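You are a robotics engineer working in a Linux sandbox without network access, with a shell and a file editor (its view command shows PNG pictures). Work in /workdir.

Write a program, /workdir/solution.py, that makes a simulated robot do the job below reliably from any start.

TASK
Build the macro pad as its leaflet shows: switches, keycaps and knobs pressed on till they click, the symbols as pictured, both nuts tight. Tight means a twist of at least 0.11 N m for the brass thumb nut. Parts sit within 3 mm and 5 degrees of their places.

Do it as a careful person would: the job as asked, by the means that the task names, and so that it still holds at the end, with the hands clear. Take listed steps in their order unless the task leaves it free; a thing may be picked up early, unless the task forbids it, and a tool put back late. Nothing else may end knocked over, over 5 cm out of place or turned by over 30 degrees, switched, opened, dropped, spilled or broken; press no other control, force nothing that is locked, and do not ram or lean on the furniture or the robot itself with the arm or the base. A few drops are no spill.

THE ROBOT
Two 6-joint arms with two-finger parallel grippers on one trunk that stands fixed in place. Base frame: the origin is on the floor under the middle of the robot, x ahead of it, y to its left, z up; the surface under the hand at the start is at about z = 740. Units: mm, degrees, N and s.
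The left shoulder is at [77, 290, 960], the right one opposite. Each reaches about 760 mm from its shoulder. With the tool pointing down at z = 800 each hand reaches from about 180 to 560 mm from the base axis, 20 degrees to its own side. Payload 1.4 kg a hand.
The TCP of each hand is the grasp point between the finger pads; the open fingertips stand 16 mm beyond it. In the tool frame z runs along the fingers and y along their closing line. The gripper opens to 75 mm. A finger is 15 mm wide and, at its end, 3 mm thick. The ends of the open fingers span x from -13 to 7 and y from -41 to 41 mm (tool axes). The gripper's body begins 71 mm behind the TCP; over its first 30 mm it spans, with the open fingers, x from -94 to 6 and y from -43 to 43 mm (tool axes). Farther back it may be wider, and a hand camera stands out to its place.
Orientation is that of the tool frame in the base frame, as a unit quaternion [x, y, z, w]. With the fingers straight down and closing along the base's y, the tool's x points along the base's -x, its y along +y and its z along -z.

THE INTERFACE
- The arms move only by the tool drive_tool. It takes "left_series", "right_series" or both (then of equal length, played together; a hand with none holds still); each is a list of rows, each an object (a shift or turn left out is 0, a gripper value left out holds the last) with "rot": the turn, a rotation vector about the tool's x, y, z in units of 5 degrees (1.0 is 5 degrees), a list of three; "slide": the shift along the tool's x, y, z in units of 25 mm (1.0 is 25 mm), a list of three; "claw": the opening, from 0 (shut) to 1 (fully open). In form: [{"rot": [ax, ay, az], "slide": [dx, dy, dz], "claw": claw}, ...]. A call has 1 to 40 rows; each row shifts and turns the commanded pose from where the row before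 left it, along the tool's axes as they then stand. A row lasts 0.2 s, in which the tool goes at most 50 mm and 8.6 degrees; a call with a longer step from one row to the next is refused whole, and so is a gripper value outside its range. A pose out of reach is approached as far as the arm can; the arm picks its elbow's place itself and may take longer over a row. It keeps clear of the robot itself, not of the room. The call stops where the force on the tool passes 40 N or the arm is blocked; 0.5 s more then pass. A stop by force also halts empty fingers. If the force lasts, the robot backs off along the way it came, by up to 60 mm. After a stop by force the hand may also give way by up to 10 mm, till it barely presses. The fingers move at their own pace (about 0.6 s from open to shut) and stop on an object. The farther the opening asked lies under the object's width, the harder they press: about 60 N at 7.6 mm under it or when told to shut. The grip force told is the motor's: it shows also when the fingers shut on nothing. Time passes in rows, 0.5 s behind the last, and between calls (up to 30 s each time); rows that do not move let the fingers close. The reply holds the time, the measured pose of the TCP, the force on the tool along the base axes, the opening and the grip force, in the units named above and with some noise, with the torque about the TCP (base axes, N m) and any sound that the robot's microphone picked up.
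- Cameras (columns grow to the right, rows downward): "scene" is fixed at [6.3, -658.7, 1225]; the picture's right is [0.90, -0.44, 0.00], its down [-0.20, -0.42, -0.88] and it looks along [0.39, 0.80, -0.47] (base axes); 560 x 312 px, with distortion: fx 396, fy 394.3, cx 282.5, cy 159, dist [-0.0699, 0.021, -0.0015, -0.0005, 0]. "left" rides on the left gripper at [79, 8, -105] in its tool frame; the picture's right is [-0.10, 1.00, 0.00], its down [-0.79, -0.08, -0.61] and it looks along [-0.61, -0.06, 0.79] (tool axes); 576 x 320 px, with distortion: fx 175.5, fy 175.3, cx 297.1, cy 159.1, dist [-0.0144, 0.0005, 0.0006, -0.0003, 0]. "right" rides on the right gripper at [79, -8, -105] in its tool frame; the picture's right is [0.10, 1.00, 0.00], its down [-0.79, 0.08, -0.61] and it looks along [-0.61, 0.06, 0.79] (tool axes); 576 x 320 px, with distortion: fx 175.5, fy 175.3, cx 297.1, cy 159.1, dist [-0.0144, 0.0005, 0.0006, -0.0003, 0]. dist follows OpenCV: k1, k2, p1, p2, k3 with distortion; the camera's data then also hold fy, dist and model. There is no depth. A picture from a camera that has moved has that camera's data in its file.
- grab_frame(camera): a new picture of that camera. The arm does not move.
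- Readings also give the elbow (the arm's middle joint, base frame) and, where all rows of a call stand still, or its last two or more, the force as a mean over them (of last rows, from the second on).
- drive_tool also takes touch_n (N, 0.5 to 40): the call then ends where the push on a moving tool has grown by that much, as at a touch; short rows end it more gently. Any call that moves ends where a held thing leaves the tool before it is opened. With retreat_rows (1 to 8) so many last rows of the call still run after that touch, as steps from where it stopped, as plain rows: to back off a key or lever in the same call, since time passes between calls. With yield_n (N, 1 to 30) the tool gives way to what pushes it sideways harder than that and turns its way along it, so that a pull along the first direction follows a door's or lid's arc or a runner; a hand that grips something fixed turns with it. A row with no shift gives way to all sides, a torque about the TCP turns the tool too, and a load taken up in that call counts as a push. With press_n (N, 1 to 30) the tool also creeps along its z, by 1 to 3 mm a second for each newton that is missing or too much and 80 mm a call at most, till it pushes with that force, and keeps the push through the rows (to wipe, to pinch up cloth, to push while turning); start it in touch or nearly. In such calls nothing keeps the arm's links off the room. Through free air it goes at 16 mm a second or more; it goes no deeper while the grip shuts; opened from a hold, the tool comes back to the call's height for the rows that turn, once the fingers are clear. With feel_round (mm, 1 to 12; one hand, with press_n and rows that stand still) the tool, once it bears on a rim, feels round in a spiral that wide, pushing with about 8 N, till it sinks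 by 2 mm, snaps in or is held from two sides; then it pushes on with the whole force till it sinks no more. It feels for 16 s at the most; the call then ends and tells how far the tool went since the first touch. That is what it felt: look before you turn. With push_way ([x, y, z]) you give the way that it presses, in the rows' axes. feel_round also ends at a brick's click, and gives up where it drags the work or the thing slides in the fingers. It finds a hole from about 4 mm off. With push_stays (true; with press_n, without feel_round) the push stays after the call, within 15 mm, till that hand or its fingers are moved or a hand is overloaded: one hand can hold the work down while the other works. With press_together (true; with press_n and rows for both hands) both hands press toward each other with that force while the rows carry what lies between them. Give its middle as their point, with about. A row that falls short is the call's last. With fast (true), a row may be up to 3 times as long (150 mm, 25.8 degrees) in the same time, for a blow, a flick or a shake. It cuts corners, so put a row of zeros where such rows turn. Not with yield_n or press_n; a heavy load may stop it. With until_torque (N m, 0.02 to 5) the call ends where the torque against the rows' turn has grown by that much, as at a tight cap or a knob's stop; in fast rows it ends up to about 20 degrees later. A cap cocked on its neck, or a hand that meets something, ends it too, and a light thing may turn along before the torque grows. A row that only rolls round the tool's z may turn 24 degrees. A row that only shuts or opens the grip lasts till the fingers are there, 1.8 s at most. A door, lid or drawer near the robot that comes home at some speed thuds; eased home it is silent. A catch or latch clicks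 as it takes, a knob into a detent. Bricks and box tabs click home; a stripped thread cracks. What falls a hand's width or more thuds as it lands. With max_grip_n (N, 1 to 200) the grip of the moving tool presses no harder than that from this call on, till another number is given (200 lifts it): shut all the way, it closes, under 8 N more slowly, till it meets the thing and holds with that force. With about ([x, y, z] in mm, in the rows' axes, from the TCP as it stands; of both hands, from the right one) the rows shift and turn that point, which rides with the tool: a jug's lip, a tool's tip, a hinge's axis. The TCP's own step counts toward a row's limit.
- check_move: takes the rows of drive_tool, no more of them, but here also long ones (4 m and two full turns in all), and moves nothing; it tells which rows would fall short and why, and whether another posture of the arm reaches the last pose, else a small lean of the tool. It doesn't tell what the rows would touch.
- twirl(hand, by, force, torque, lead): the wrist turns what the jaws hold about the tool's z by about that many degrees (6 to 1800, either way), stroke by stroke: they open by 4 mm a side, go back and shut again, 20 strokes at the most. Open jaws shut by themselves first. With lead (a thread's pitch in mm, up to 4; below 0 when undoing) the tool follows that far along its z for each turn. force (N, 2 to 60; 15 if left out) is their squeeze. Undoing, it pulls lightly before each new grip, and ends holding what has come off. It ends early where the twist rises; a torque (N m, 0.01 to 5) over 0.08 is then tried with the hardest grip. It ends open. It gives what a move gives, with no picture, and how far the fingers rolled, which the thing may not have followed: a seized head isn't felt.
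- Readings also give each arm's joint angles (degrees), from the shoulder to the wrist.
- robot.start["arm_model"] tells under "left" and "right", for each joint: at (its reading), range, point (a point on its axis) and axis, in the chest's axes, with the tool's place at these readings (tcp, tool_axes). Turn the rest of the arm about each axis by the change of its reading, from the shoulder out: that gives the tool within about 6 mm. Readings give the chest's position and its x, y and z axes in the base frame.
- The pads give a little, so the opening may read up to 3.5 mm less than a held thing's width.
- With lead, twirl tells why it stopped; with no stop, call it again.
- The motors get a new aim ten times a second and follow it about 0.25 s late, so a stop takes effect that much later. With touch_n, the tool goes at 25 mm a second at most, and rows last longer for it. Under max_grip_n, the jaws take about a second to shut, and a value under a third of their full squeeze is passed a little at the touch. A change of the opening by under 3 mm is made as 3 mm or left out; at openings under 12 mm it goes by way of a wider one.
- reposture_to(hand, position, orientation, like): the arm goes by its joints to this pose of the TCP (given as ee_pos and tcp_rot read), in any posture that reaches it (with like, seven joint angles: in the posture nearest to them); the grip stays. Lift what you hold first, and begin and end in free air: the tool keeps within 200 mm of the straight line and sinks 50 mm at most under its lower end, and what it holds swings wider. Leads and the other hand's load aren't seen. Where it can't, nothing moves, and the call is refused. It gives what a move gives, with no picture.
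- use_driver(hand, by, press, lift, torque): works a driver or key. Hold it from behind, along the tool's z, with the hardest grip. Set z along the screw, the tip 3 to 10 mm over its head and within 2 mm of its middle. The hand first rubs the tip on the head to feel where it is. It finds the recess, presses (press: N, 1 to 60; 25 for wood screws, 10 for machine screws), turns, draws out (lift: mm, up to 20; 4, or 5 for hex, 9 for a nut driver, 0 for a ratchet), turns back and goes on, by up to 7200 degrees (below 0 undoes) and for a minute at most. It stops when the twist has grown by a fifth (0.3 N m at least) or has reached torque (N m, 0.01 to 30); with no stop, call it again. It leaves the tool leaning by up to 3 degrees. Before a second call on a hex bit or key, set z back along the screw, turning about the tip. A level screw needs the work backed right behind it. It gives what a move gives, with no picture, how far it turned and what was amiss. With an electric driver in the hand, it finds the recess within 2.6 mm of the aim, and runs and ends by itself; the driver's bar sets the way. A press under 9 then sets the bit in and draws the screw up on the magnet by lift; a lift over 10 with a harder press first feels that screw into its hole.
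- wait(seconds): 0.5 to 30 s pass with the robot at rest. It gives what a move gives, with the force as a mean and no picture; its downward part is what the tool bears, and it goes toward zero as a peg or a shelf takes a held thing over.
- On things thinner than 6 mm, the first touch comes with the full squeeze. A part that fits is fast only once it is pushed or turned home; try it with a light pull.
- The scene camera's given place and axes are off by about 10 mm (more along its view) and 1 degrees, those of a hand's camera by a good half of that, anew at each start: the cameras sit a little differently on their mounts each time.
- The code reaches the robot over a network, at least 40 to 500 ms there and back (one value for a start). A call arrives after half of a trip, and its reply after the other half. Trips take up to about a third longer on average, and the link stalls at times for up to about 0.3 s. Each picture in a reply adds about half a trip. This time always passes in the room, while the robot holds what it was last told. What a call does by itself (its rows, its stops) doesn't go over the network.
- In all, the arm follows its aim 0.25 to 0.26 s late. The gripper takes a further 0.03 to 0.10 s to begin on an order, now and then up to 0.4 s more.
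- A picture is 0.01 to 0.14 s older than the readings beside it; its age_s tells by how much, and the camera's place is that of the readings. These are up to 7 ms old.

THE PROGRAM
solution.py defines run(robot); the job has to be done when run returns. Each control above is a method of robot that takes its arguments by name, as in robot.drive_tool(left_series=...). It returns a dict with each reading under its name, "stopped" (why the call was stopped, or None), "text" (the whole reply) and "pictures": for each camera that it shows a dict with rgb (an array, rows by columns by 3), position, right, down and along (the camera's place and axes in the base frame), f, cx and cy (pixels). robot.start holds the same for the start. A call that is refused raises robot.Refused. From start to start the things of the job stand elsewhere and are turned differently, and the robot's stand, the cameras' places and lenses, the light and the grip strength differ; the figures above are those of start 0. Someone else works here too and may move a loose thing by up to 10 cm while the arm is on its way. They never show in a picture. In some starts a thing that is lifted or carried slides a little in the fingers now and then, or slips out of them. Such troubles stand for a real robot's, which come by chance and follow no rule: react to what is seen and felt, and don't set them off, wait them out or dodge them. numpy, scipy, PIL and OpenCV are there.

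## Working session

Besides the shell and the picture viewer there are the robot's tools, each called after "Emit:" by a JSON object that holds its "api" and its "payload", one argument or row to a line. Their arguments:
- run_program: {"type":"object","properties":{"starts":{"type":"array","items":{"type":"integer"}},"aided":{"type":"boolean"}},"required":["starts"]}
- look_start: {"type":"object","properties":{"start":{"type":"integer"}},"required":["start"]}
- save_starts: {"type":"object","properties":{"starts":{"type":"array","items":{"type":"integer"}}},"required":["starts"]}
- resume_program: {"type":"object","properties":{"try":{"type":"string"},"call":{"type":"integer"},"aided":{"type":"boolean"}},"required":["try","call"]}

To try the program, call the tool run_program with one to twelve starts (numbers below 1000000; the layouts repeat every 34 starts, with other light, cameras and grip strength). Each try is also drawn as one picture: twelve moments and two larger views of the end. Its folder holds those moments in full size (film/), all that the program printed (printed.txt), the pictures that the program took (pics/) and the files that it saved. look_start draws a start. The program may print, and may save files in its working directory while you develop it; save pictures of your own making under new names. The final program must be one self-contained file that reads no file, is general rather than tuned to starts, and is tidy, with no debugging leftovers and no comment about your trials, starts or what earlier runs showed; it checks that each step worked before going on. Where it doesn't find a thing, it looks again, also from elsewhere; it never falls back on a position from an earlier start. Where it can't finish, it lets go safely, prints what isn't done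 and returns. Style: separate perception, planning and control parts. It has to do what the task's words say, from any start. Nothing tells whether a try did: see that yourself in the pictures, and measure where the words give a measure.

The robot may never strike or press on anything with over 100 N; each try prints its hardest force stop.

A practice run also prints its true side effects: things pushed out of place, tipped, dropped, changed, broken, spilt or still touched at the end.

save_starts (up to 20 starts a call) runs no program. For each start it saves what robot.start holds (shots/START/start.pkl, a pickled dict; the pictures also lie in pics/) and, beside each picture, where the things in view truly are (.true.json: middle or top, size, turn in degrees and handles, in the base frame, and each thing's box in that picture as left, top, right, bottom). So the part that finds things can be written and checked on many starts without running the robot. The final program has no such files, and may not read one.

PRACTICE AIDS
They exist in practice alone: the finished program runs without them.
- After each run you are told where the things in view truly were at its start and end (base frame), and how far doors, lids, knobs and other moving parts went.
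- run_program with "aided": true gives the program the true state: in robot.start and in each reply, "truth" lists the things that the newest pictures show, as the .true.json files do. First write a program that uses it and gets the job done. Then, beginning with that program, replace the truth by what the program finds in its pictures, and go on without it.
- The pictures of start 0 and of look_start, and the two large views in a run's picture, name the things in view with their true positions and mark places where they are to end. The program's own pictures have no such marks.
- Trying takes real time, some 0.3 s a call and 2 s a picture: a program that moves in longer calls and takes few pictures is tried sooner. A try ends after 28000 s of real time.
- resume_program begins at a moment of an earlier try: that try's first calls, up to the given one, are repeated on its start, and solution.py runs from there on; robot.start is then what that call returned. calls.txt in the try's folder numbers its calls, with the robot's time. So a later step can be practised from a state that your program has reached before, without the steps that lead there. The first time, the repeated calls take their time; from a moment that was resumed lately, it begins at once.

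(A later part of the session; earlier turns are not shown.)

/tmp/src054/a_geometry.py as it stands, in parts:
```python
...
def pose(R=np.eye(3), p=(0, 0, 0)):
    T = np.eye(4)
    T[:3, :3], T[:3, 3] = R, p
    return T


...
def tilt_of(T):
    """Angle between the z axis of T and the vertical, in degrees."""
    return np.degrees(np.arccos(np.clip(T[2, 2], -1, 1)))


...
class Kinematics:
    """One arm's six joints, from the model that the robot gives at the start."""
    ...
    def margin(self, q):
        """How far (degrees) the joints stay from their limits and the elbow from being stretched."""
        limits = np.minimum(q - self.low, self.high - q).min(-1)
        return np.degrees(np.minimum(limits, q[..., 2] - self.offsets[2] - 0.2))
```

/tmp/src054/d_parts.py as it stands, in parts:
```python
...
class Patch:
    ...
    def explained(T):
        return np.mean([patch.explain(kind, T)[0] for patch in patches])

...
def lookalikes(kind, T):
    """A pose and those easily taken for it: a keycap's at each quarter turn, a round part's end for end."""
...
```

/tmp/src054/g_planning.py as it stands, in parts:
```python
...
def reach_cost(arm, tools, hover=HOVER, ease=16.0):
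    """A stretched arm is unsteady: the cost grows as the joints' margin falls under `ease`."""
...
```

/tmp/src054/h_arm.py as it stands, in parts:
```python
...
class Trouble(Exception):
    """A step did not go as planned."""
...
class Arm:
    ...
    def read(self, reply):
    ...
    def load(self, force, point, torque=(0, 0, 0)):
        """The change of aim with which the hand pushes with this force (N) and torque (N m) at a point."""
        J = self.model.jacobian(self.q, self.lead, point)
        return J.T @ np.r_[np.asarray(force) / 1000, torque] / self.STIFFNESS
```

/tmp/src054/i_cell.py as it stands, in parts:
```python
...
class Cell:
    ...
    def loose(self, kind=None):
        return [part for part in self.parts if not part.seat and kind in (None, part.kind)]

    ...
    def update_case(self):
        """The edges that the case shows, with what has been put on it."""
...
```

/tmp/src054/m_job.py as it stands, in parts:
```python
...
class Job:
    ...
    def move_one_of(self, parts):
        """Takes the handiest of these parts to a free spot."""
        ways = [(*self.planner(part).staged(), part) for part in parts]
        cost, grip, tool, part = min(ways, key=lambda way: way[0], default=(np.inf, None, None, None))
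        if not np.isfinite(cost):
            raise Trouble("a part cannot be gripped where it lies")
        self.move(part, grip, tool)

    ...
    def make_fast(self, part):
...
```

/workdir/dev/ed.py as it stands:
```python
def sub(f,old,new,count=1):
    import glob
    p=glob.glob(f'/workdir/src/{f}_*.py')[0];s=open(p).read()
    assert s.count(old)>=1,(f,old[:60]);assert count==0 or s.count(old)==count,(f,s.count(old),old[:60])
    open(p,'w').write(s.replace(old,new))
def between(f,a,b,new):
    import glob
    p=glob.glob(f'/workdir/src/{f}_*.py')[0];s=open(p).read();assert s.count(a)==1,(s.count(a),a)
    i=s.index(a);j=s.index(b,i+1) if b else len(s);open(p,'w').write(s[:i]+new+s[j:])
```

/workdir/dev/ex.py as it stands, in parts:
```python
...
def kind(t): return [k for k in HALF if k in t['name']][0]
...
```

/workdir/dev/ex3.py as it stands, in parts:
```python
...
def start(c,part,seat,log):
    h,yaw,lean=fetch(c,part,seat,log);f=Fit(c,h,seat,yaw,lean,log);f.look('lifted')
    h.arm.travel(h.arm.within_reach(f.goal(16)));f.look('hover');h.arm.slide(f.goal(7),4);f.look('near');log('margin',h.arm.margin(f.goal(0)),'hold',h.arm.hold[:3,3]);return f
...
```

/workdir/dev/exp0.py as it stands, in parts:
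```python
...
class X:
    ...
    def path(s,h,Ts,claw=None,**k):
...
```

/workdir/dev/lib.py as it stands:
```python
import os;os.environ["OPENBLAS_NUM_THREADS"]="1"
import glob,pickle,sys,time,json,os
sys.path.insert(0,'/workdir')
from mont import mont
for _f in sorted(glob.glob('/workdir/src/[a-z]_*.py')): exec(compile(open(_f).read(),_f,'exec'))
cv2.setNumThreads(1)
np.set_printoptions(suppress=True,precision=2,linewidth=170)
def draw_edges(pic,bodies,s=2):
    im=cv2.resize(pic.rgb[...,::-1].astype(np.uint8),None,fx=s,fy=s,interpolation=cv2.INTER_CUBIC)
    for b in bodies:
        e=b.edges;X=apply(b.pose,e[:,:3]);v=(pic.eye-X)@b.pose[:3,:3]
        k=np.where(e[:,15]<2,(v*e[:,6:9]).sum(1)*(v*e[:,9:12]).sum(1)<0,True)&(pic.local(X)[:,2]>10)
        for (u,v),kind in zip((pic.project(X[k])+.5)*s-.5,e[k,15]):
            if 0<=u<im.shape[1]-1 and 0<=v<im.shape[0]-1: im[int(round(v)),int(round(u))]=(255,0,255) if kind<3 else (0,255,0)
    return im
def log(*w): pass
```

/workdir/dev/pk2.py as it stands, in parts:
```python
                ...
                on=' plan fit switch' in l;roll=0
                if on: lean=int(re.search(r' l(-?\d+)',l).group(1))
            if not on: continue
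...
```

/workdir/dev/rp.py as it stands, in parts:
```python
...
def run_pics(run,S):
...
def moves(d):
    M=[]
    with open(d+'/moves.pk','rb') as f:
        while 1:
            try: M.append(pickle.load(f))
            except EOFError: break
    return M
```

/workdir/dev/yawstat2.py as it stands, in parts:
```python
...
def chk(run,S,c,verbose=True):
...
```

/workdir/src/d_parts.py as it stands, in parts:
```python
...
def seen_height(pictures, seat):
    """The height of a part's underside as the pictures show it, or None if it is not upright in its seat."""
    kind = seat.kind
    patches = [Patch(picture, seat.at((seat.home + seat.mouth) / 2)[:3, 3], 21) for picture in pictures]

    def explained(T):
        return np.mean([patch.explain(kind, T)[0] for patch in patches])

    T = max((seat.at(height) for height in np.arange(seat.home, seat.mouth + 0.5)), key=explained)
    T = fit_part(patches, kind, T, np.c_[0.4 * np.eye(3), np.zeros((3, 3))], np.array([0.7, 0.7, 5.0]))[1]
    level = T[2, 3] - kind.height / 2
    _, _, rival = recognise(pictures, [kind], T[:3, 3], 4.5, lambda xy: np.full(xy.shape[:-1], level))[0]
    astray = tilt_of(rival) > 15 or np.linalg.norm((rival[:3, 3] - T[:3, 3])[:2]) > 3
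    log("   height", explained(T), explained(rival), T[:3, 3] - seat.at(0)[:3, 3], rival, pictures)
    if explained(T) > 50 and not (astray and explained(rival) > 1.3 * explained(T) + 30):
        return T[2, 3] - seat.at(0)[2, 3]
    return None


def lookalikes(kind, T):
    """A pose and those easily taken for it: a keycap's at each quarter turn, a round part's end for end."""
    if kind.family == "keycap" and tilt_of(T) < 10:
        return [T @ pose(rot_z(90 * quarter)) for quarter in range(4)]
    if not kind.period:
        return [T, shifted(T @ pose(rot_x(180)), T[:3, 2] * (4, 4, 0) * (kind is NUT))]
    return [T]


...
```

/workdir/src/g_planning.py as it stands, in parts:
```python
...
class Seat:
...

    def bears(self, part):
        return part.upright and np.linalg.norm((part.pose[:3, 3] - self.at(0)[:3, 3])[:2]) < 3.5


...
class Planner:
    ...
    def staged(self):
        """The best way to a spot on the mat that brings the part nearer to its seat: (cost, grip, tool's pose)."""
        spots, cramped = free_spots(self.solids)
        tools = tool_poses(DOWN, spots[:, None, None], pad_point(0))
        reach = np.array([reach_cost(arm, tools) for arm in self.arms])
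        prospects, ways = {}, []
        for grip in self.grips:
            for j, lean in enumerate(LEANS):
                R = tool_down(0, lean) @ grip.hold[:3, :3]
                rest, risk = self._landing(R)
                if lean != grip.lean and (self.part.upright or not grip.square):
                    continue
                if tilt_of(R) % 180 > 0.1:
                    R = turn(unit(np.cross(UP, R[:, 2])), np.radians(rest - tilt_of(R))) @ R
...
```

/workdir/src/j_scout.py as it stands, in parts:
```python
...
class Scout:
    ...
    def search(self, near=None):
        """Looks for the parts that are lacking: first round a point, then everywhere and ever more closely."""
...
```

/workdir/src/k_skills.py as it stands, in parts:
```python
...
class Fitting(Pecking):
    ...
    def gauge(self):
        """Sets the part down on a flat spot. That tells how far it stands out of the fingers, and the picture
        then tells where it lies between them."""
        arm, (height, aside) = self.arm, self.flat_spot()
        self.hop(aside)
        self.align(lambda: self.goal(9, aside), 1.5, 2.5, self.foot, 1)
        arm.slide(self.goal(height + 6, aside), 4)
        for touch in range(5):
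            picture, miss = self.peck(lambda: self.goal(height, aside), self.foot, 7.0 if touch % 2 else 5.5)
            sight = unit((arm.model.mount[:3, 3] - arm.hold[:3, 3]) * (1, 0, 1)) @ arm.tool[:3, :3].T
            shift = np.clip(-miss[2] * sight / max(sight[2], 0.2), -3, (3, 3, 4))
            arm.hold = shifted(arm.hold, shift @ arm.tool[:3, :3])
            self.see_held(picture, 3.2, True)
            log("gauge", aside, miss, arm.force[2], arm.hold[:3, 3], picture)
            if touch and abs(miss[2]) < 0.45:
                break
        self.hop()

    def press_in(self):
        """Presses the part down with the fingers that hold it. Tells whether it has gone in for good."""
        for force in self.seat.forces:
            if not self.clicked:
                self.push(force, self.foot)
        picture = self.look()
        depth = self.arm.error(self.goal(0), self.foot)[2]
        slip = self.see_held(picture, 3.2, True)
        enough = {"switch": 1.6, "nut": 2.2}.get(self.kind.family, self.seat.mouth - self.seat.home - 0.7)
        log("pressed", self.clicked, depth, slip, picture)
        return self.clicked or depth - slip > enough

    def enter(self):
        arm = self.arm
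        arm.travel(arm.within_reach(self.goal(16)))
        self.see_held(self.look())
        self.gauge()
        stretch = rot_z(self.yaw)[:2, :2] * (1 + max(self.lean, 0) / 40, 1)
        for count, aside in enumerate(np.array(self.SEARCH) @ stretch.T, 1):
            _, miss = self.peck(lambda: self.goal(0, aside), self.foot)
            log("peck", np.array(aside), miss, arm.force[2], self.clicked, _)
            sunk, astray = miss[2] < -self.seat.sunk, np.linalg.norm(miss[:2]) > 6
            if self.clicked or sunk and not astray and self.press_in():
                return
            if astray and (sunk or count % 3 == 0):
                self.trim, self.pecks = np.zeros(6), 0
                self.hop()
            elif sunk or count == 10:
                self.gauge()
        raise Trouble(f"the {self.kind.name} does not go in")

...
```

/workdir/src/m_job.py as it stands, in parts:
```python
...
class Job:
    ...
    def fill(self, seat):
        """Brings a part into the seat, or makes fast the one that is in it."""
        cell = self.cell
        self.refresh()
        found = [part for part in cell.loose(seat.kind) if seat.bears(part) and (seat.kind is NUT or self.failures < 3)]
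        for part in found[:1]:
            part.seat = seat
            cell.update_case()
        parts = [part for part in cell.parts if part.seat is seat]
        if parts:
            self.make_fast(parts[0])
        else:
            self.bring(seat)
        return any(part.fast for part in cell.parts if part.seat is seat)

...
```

```bash
cd /workdir/dev; export OMP_NUM_THREADS=1 OPENBLAS_NUM_THREADS=1; python - <<'E'
from rp import *
d=glob.glob('/workdir/runs/054_start316*')[0]
np.set_printoptions(precision=1,suppress=True,linewidth=200)
st=pickle.load(open('/workdir/shots/0/start.pkl','rb'))
K=Kinematics(st,'left');print(np.degrees(K.offsets))
for m in moves(d):
    if m['n'] in (1612,1614,1616,1620,1625,1631,1633,1640,1650,1659,1665,1675,1685,1699,1710,1720,1427,1420,1410,1400):
        print(m['n'],m['by'],np.degrees(m['q']),'margin',K.margin(m['q']).round(1),'z %.1f'%m['z'])
# how often does correct overshoot, by elbow margin, over all runs 054
import collections
R=collections.defaultdict(list)
for d in glob.glob('/workdir/runs/054_start*')+glob.glob('/workdir/runs/047_start*'):
    if not os.path.exists(d+'/moves.pk'): continue
    for m in moves(d):
        if m['by']=='correct':
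            e=np.degrees(m['q'][2]-K.offsets[2]);R[int(e//4)*4].append(np.abs(np.degrees(m['aims'][-1]-m['q']))[2])
for k in sorted(R)[:14]: print(k,len(R[k]),np.round(np.quantile(R[k],[.5,.9]),2))
E
```

```text
[ -0.   90.   13.7  77.1  -0.  180. ]
1400 correct [48.6 69.6 39.5 67.7 87.7 92.1] margin 14.3 z 30.9
1410 correct [48.5 70.4 37.4 68.7 87.4 92. ] margin 12.2 z 32.6
1420 correct [48.7 71.5 39.1 66.3 87.6 90.2] margin 13.9 z 17.1
1427 correct [48.7 72.  36.5 68.3 87.5 90. ] margin 11.3 z 23.0
1612 follow [52.3 68.7 37.1 71.5 97.9 99.3] margin 11.9 z 43.2
1614 follow [52.2 70.2 38.3 69.2 97.8 99.3] margin 13.1 z 24.5
1616 correct [51.9 69.8 37.3 70.2 97.6 99.2] margin 12.1 z 31.6
1620 correct [51.8 70.9 36.9 71.  97.4 99. ] margin 11.7 z 24.2
1625 correct [52.  72.4 31.5 72.5 97.6 99.1] margin 6.3 z 35.4
1631 correct [52.1 76.  27.3 78.  97.6 99.1] margin 2.1 z 22.5
1633 follow [52.2 70.8 36.3 68.6 97.6 97.2] margin 11.1 z 28.6
1640 correct [51.8 70.4 37.3 68.1 97.2 97.1] margin 12.1 z 29.0
1650 correct [ 52.1  74.1  29.   74.4  97.6 103.3] margin 3.8 z 33.0
1659 follow [48.7 67.1 45.5 65.3 87.6 99.2] margin 18.8 z 25.6
1665 follow [48.7 67.2 45.7 64.2 87.4 98.3] margin 19.7 z 25.1
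1675 correct [48.8 67.5 45.6 63.4 87.6 97.9] margin 20.1 z 22.0
1685 correct [48.6 69.  42.9 64.9 87.5 98.6] margin 17.7 z 20.8
1699 follow [ 52.3  72.5  30.9  75.1  97.9 100.6] margin 5.7 z 36.5
1720 correct [52.  74.4 27.6 75.5 97.6 99.2] margin 2.4 z 34.1
8 2 [2.3 2.3]
12 18 [2.4 3.9]
16 47 [1.3 2.9]
20 148 [0.8 2. ]
24 368 [0.6 1.6]
28 583 [0.4 1.5]
32 519 [0.3 1.1]
36 438 [0.3 1.1]
40 400 [0.3 1.6]
44 407 [0.3 1.1]
48 403 [0.3 1.4]
52 252 [0.3 0.8]
56 281 [0.3 0.7]
60 300 [0.2 0.6]
```

```bash
cd /workdir/dev; export OMP_NUM_THREADS=1 OPENBLAS_NUM_THREADS=1; python - <<'E'
from ed import *
between('d','    astray = tilt_of(rival) > 15','def lookalikes(','''    aside, height = np.linalg.norm((rival[:3, 3] - T[:3, 3])[:2]), T[2, 3] - seat.at(0)[2, 3]
    log("   height", explained(T), explained(rival), T[:3, 3] - seat.at(0)[:3, 3], rival, pictures)
    if explained(T) <= 50:
        return None
    if tilt_of(rival) < 15 and aside < 3 or explained(rival) < 1.3 * explained(T) + 30:
        return height
    cocked = kind is SWITCH and tilt_of(rival) < 32 and aside < 3.5
    return max(height, seat.home + 2) if cocked else None


''')
sub('d','''or None if it is not upright in its seat."""''','''or None if it does not stand in its seat.
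    A switch that is cocked in its socket counts, as it can be pressed straight."""''')
sub('k','"switch": 1.6','"switch": 2.0')
sub('k','''            sunk, astray = miss[2] < -self.seat.sunk, np.linalg.norm(miss[:2]) > 6
''','''            sunk, astray = miss[2] < -self.seat.sunk, np.linalg.norm(miss[:2]) > 6
            if self.clicked and miss[2] > 3:
                raise Trouble(f"something else than the held {self.kind.name} has clicked")
''')
sub('g','''    def bears(self, part):
        return part.upright and np.linalg.norm((part.pose[:3, 3] - self.at(0)[:3, 3])[:2]) < 3.5
''','''    def aside(self, part):
        return np.linalg.norm((part.pose[:3, 3] - self.at(0)[:3, 3])[:2])

    def bears(self, part):
        return part.upright and self.aside(part) < 3.5

    def blocked_by(self, part):
        return self.aside(part) < (self.kind.width + part.kind.width) / 2 + 1
''')
sub('g','reach = np.array([reach_cost(arm, tools) for arm in self.arms])\n        prospects','reach = np.array([reach_cost(arm, tools, ease=24) for arm in self.arms])\n        prospects')
sub('m','''        found = [part for part in cell.loose(seat.kind) if seat.bears(part) and (seat.kind is NUT or self.failures < 3)]
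        for part in found[:1]:
            part.seat = seat
            cell.update_case()
        parts = [part for part in cell.parts if part.seat is seat]
        if parts:
            self.make_fast(parts[0])
        else:
''','''        found = [part for part in cell.loose(seat.kind) if seat.bears(part)]
        if found and (seat.kind is NUT or self.failures % 6 < 3):
            found[0].seat = seat
            cell.update_case()
        parts = [part for part in cell.parts if part.seat is seat]
        in_the_way = [part for part in cell.loose() if seat.blocked_by(part)]
        if parts:
            self.make_fast(parts[0])
        elif in_the_way and self.failures < 10:
            self.move_one_of(in_the_way)
        else:
''')
E
cat yawstat2.py; python yawstat2.py 2>&1 | tail -30
```

```text
from rp import *
import re
def chk(run,S,c,verbose=True):
    d=sorted(glob.glob(f'/workdir/runs/{int(run):03d}_start{S}*'))[0];M=run_pics(run,S)
    L=open(d+'/log.txt').read().splitlines()
    i=max(i for i,l in enumerate(L) if f'plan fit {c} keycap' in l)
    out=[]
    for l in L[i:]:
        if 'DONE' in l or 'TROUBLE' in l: break
        w=l.split()
        if w[1] in('peck','gauge','pressed'):
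            n=int(re.search(r'#(\d+)',l).group(1));m=M[n];tool=m['pose']@inverse(m['mount']);T=tool@m['hold']
            t=[t for t in m['truth'] if t['name'].startswith(c)]
            if not t: continue
            out.append((w[1],n,wrap(yaw_of(T)+90-yaw_of(m['case'])),wrap(t[0]['yaw']+90-yaw_of(m['case'])),m['hold'][0,3],m['opening']))
            if verbose: print(w[1],n,'est %.1f true %.1f holdx %.1f op %.1f'%out[-1][2:])
    return out
if __name__=='__main__':
    for a in (('41',10,'blue'),('47',23,'yellow'),('47',26,'white'),('49',301,'green')): print(a);chk(*a)
    A=[]
    for d in sorted(glob.glob('/workdir/runs/04[579]_start*')):
        run,S=d.split('/')[-1].split('_start')
        for c in 'white green red blue yellow'.split():
            try: A+=[o[2:] for o in chk(run,S,c,False) if o[0]=='peck']
            except Exception as e: pass
    A=np.array(A);print(len(A),'est sd',A[:,0].std(),'true sd',A[:,1].std(),'diff sd',(A[:,1]-A[:,0]).std(),np.sort(np.abs(A[:,1]-A[:,0]))[-12:].round(1),np.sort(np.abs(A[:,0]))[-12:].round(1))
('41', 10, 'blue')
gauge 1558 est 0.2 true -0.2 holdx 1.4 op 17.5
gauge 1560 est -0.1 true -0.2 holdx 0.5 op 17.5
peck 1564 est -0.3 true -0.2 holdx 0.7 op 17.5
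pressed 1567 est -0.6 true -1.2 holdx 0.7 op 17.5
('47', 23, 'yellow')
gauge 1064 est 0.5 true 2.8 holdx 4.5 op 17.5
gauge 1066 est -0.0 true 2.8 holdx 2.3 op 17.5
gauge 1068 est -0.3 true 1.8 holdx 3.1 op 17.5
peck 1073 est 0.3 true 2.8 holdx 3.2 op 17.5
pressed 1075 est 0.3 true 2.8 holdx 3.2 op 17.5
('47', 26, 'white')
gauge 1204 est -0.2 true 2.9 holdx 6.6 op 17.5
gauge 1206 est -0.2 true 2.9 holdx 7.0 op 17.5
peck 1211 est 0.4 true 3.0 holdx 7.0 op 17.5
pressed 1213 est 0.4 true 3.0 holdx 7.0 op 17.5
('49', 301, 'green')
gauge 869 est 0.2 true -2.9 holdx 8.8 op 15.9
gauge 871 est 0.2 true -2.9 holdx 8.5 op 15.9
peck 876 est -0.5 true -4.0 holdx 8.4 op 15.9
pressed 878 est -0.6 true -4.0 holdx 8.4 op 15.9
285 est sd 0.19541866265705882 true sd 0.763982800695705 diff sd 0.7088664676762484 [1.5 1.6 1.7 1.7 1.7 1.9 2.  2.1 2.3 2.5 2.6 3.4] [0.4 0.4 0.4 0.5 0.5 0.5 0.5 0.5 0.5 0.5 0.6 0.6]
```

```bash
cd /workdir/dev; export OMP_NUM_THREADS=1 OPENBLAS_NUM_THREADS=1; cat > yawstat3.py <<'E'
from yawstat2 import *
A=[];N=[]
for d in sorted(glob.glob('/workdir/runs/04[1-79]_start*')+glob.glob('/workdir/runs/054_start*')):
    run,S=d.split('/')[-1].split('_start')
    if S in('311','312') and run=='054': continue
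    for c in 'white green red blue yellow'.split():
        try:
            o=[o for o in chk(run,S,c,False) if o[0]=='peck']
            if o:
                L=open(d+'/log.txt').read().splitlines();l=[l for l in L if f'plan fit {c} keycap' in l][-1];lean=float(re.search(r' l(-?\d+) ',l).group(1))
                i=L.index(l);cl=[x for x in L[i:] if ' closed ' in x][0];w=re.search(r'wanted \[(\S+) \S+ (\S+)\]',cl)
                M=run_pics(run,S);h=M[o[-1][1]]['hold']
                A.append(o[-1][2:]+(lean,float(w.group(1)),float(w.group(2)),h[2,3]));N.append((run,S,c,o[-1][1]))
        except Exception as e: pass
A=np.array(A);e=np.abs(A[:,1]-A[:,0]);print(len(A))
pickle.dump((A,N),open('ys3.pkl','wb'))
for i in np.argsort(-e)[:16]: print(N[i],'err %.1f holdx %.1f op %.1f lean %.0f wantx %.1f wantz %.1f holdz %.1f'%(e[i],*A[i,2:]))
for lo,hi in ((-9,0),(0,2),(2,4),(4,5),(5,6),(6,7),(7,12)):
    s=(A[:,2]>=lo)&(A[:,2]<hi);print(lo,hi,s.sum(),np.sqrt((e[s]**2).mean()).round(2),e[s].max(initial=0).round(1))
for lo,hi in ((0,16.2),(16.2,16.6),(16.6,17),(17,17.4),(17.4,20)):
    s=(A[:,3]>=lo)&(A[:,3]<hi);print('op',lo,hi,s.sum(),np.sqrt((e[s]**2).mean()).round(2),e[s].max(initial=0).round(1))
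E
time python yawstat3.py
```

```text
259
('049', '301', 'green', 876) err 3.4 holdx 8.4 op 15.9 lean 45 wantx 4.0 wantz 13.0 holdz 15.6
('047', '26', 'white', 1211) err 2.6 holdx 7.0 op 17.5 lean 20 wantx 4.0 wantz 13.0 holdz 12.8
('054', '319', 'green', 1124) err 2.5 holdx 5.4 op 17.3 lean 30 wantx 4.0 wantz 13.0 holdz 13.9
('047', '23', 'yellow', 1073) err 2.5 holdx 3.2 op 17.5 lean 30 wantx 4.0 wantz 13.0 holdz 13.7
('045', '110', 'white', 1123) err 2.3 holdx 2.8 op 17.3 lean 20 wantx 4.0 wantz 13.0 holdz 14.4
('047', '31', 'green', 824) err 2.1 holdx 4.3 op 17.3 lean 30 wantx 4.0 wantz 13.0 holdz 14.1
('042', '8', 'red', 950) err 2.1 holdx 3.7 op 17.2 lean 20 wantx 4.0 wantz 13.0 holdz 14.1
('054', '313', 'blue', 1073) err 1.9 holdx 1.9 op 17.2 lean 30 wantx 4.0 wantz 13.0 holdz 14.8
('041', '19', 'green', 1277) err 1.9 holdx 2.1 op 17.6 lean 20 wantx 4.0 wantz 13.0 holdz 13.2
('049', '303', 'green', 773) err 1.9 holdx 3.9 op 17.4 lean 30 wantx 4.0 wantz 13.0 holdz 13.8
('049', '306', 'white', 947) err 1.7 holdx 3.1 op 17.2 lean 30 wantx 4.0 wantz 13.0 holdz 14.4
('054', '316', 'white', 1483) err 1.6 holdx 2.5 op 17.4 lean 10 wantx 2.8 wantz 13.0 holdz 12.6
('049', '306', 'red', 851) err 1.5 holdx 3.8 op 17.2 lean 20 wantx 4.0 wantz 13.0 holdz 14.0
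('047', '30', 'yellow', 1003) err 1.4 holdx 2.5 op 17.5 lean 10 wantx 2.7 wantz 13.0 holdz 11.7
('049', '310', 'white', 1080) err 1.4 holdx 2.9 op 17.5 lean 20 wantx 4.0 wantz 13.0 holdz 14.3
('054', '315', 'red', 778) err 1.4 holdx 4.7 op 17.4 lean 20 wantx 4.0 wantz 13.0 holdz 13.2
-9 0 9 0.49 1.2
0 2 89 0.55 1.9
2 4 129 0.8 2.5
4 5 24 0.66 2.1
5 6 3 1.61 2.5
6 7 3 0.46 0.6
7 12 2 3.03 3.4
op 0 16.2 2 2.44 3.4
op 16.2 16.6 8 0.41 0.6
op 16.6 17 15 0.41 0.8
op 17 17.4 107 0.78 2.5
op 17.4 20 127 0.73 2.6
real	0m30.499s
user	0m29.829s
sys	0m0.621s
```

```bash
cd /workdir/dev; export OMP_NUM_THREADS=1 OPENBLAS_NUM_THREADS=1; python - <<'E'
from ed import *
sub('k','''            if touch and abs(miss[2]) < 0.45:
                break
        self.hop()
''','''            if touch and abs(miss[2]) < 0.45:
                break
        if self.kind in KEYCAPS and arm.hold[0, 3] > FINGER_FRONT + 0.5:
            raise Trouble(f"the {self.kind.name} has slid to the fingers' edge, where it may turn")
        self.hop()
''')
E
python build.py; python lint.py ../solution.py; cp ../solution.py /tmp/sol055.py; cp stub.py ../solution.py; cat ../solution.py; cat sm.sh; sed -n '/def seen_height/,/^def lookalikes/p' ../src/d_parts.py
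```

```text
3078 lines
undefined set()
import sys;sys.path.insert(0,'/workdir/dev')
from dbg import *
def run(robot): play(robot,None,limit=2400)
#!/bin/bash
# summary of a run's troubles
for d in /workdir/runs/$1_start*; do echo "== $(basename $d): $(tail -1 $d/printed.txt)"; grep -E "FAILED|TROUBLE|CRASH|surplus" $d/log.txt | cut -c1-130; done
def seen_height(pictures, seat):
    """The height of a part's underside as the pictures show it, or None if it does not stand in its seat.
    A switch that is cocked in its socket counts, as it can be pressed straight."""
    kind = seat.kind
    patches = [Patch(picture, seat.at((seat.home + seat.mouth) / 2)[:3, 3], 21) for picture in pictures]

    def explained(T):
        return np.mean([patch.explain(kind, T)[0] for patch in patches])

    T = max((seat.at(height) for height in np.arange(seat.home, seat.mouth + 0.5)), key=explained)
    T = fit_part(patches, kind, T, np.c_[0.4 * np.eye(3), np.zeros((3, 3))], np.array([0.7, 0.7, 5.0]))[1]
    level = T[2, 3] - kind.height / 2
    _, _, rival = recognise(pictures, [kind], T[:3, 3], 4.5, lambda xy: np.full(xy.shape[:-1], level))[0]
    aside, height = np.linalg.norm((rival[:3, 3] - T[:3, 3])[:2]), T[2, 3] - seat.at(0)[2, 3]
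    log("   height", explained(T), explained(rival), T[:3, 3] - seat.at(0)[:3, 3], rival, pictures)
    if explained(T) <= 50:
        return None
    if tilt_of(rival) < 15 and aside < 3 or explained(rival) < 1.3 * explained(T) + 30:
        return height
    cocked = kind is SWITCH and tilt_of(rival) < 32 and aside < 3.5
    return max(height, seat.home + 2) if cocked else None


def lookalikes(kind, T):
```

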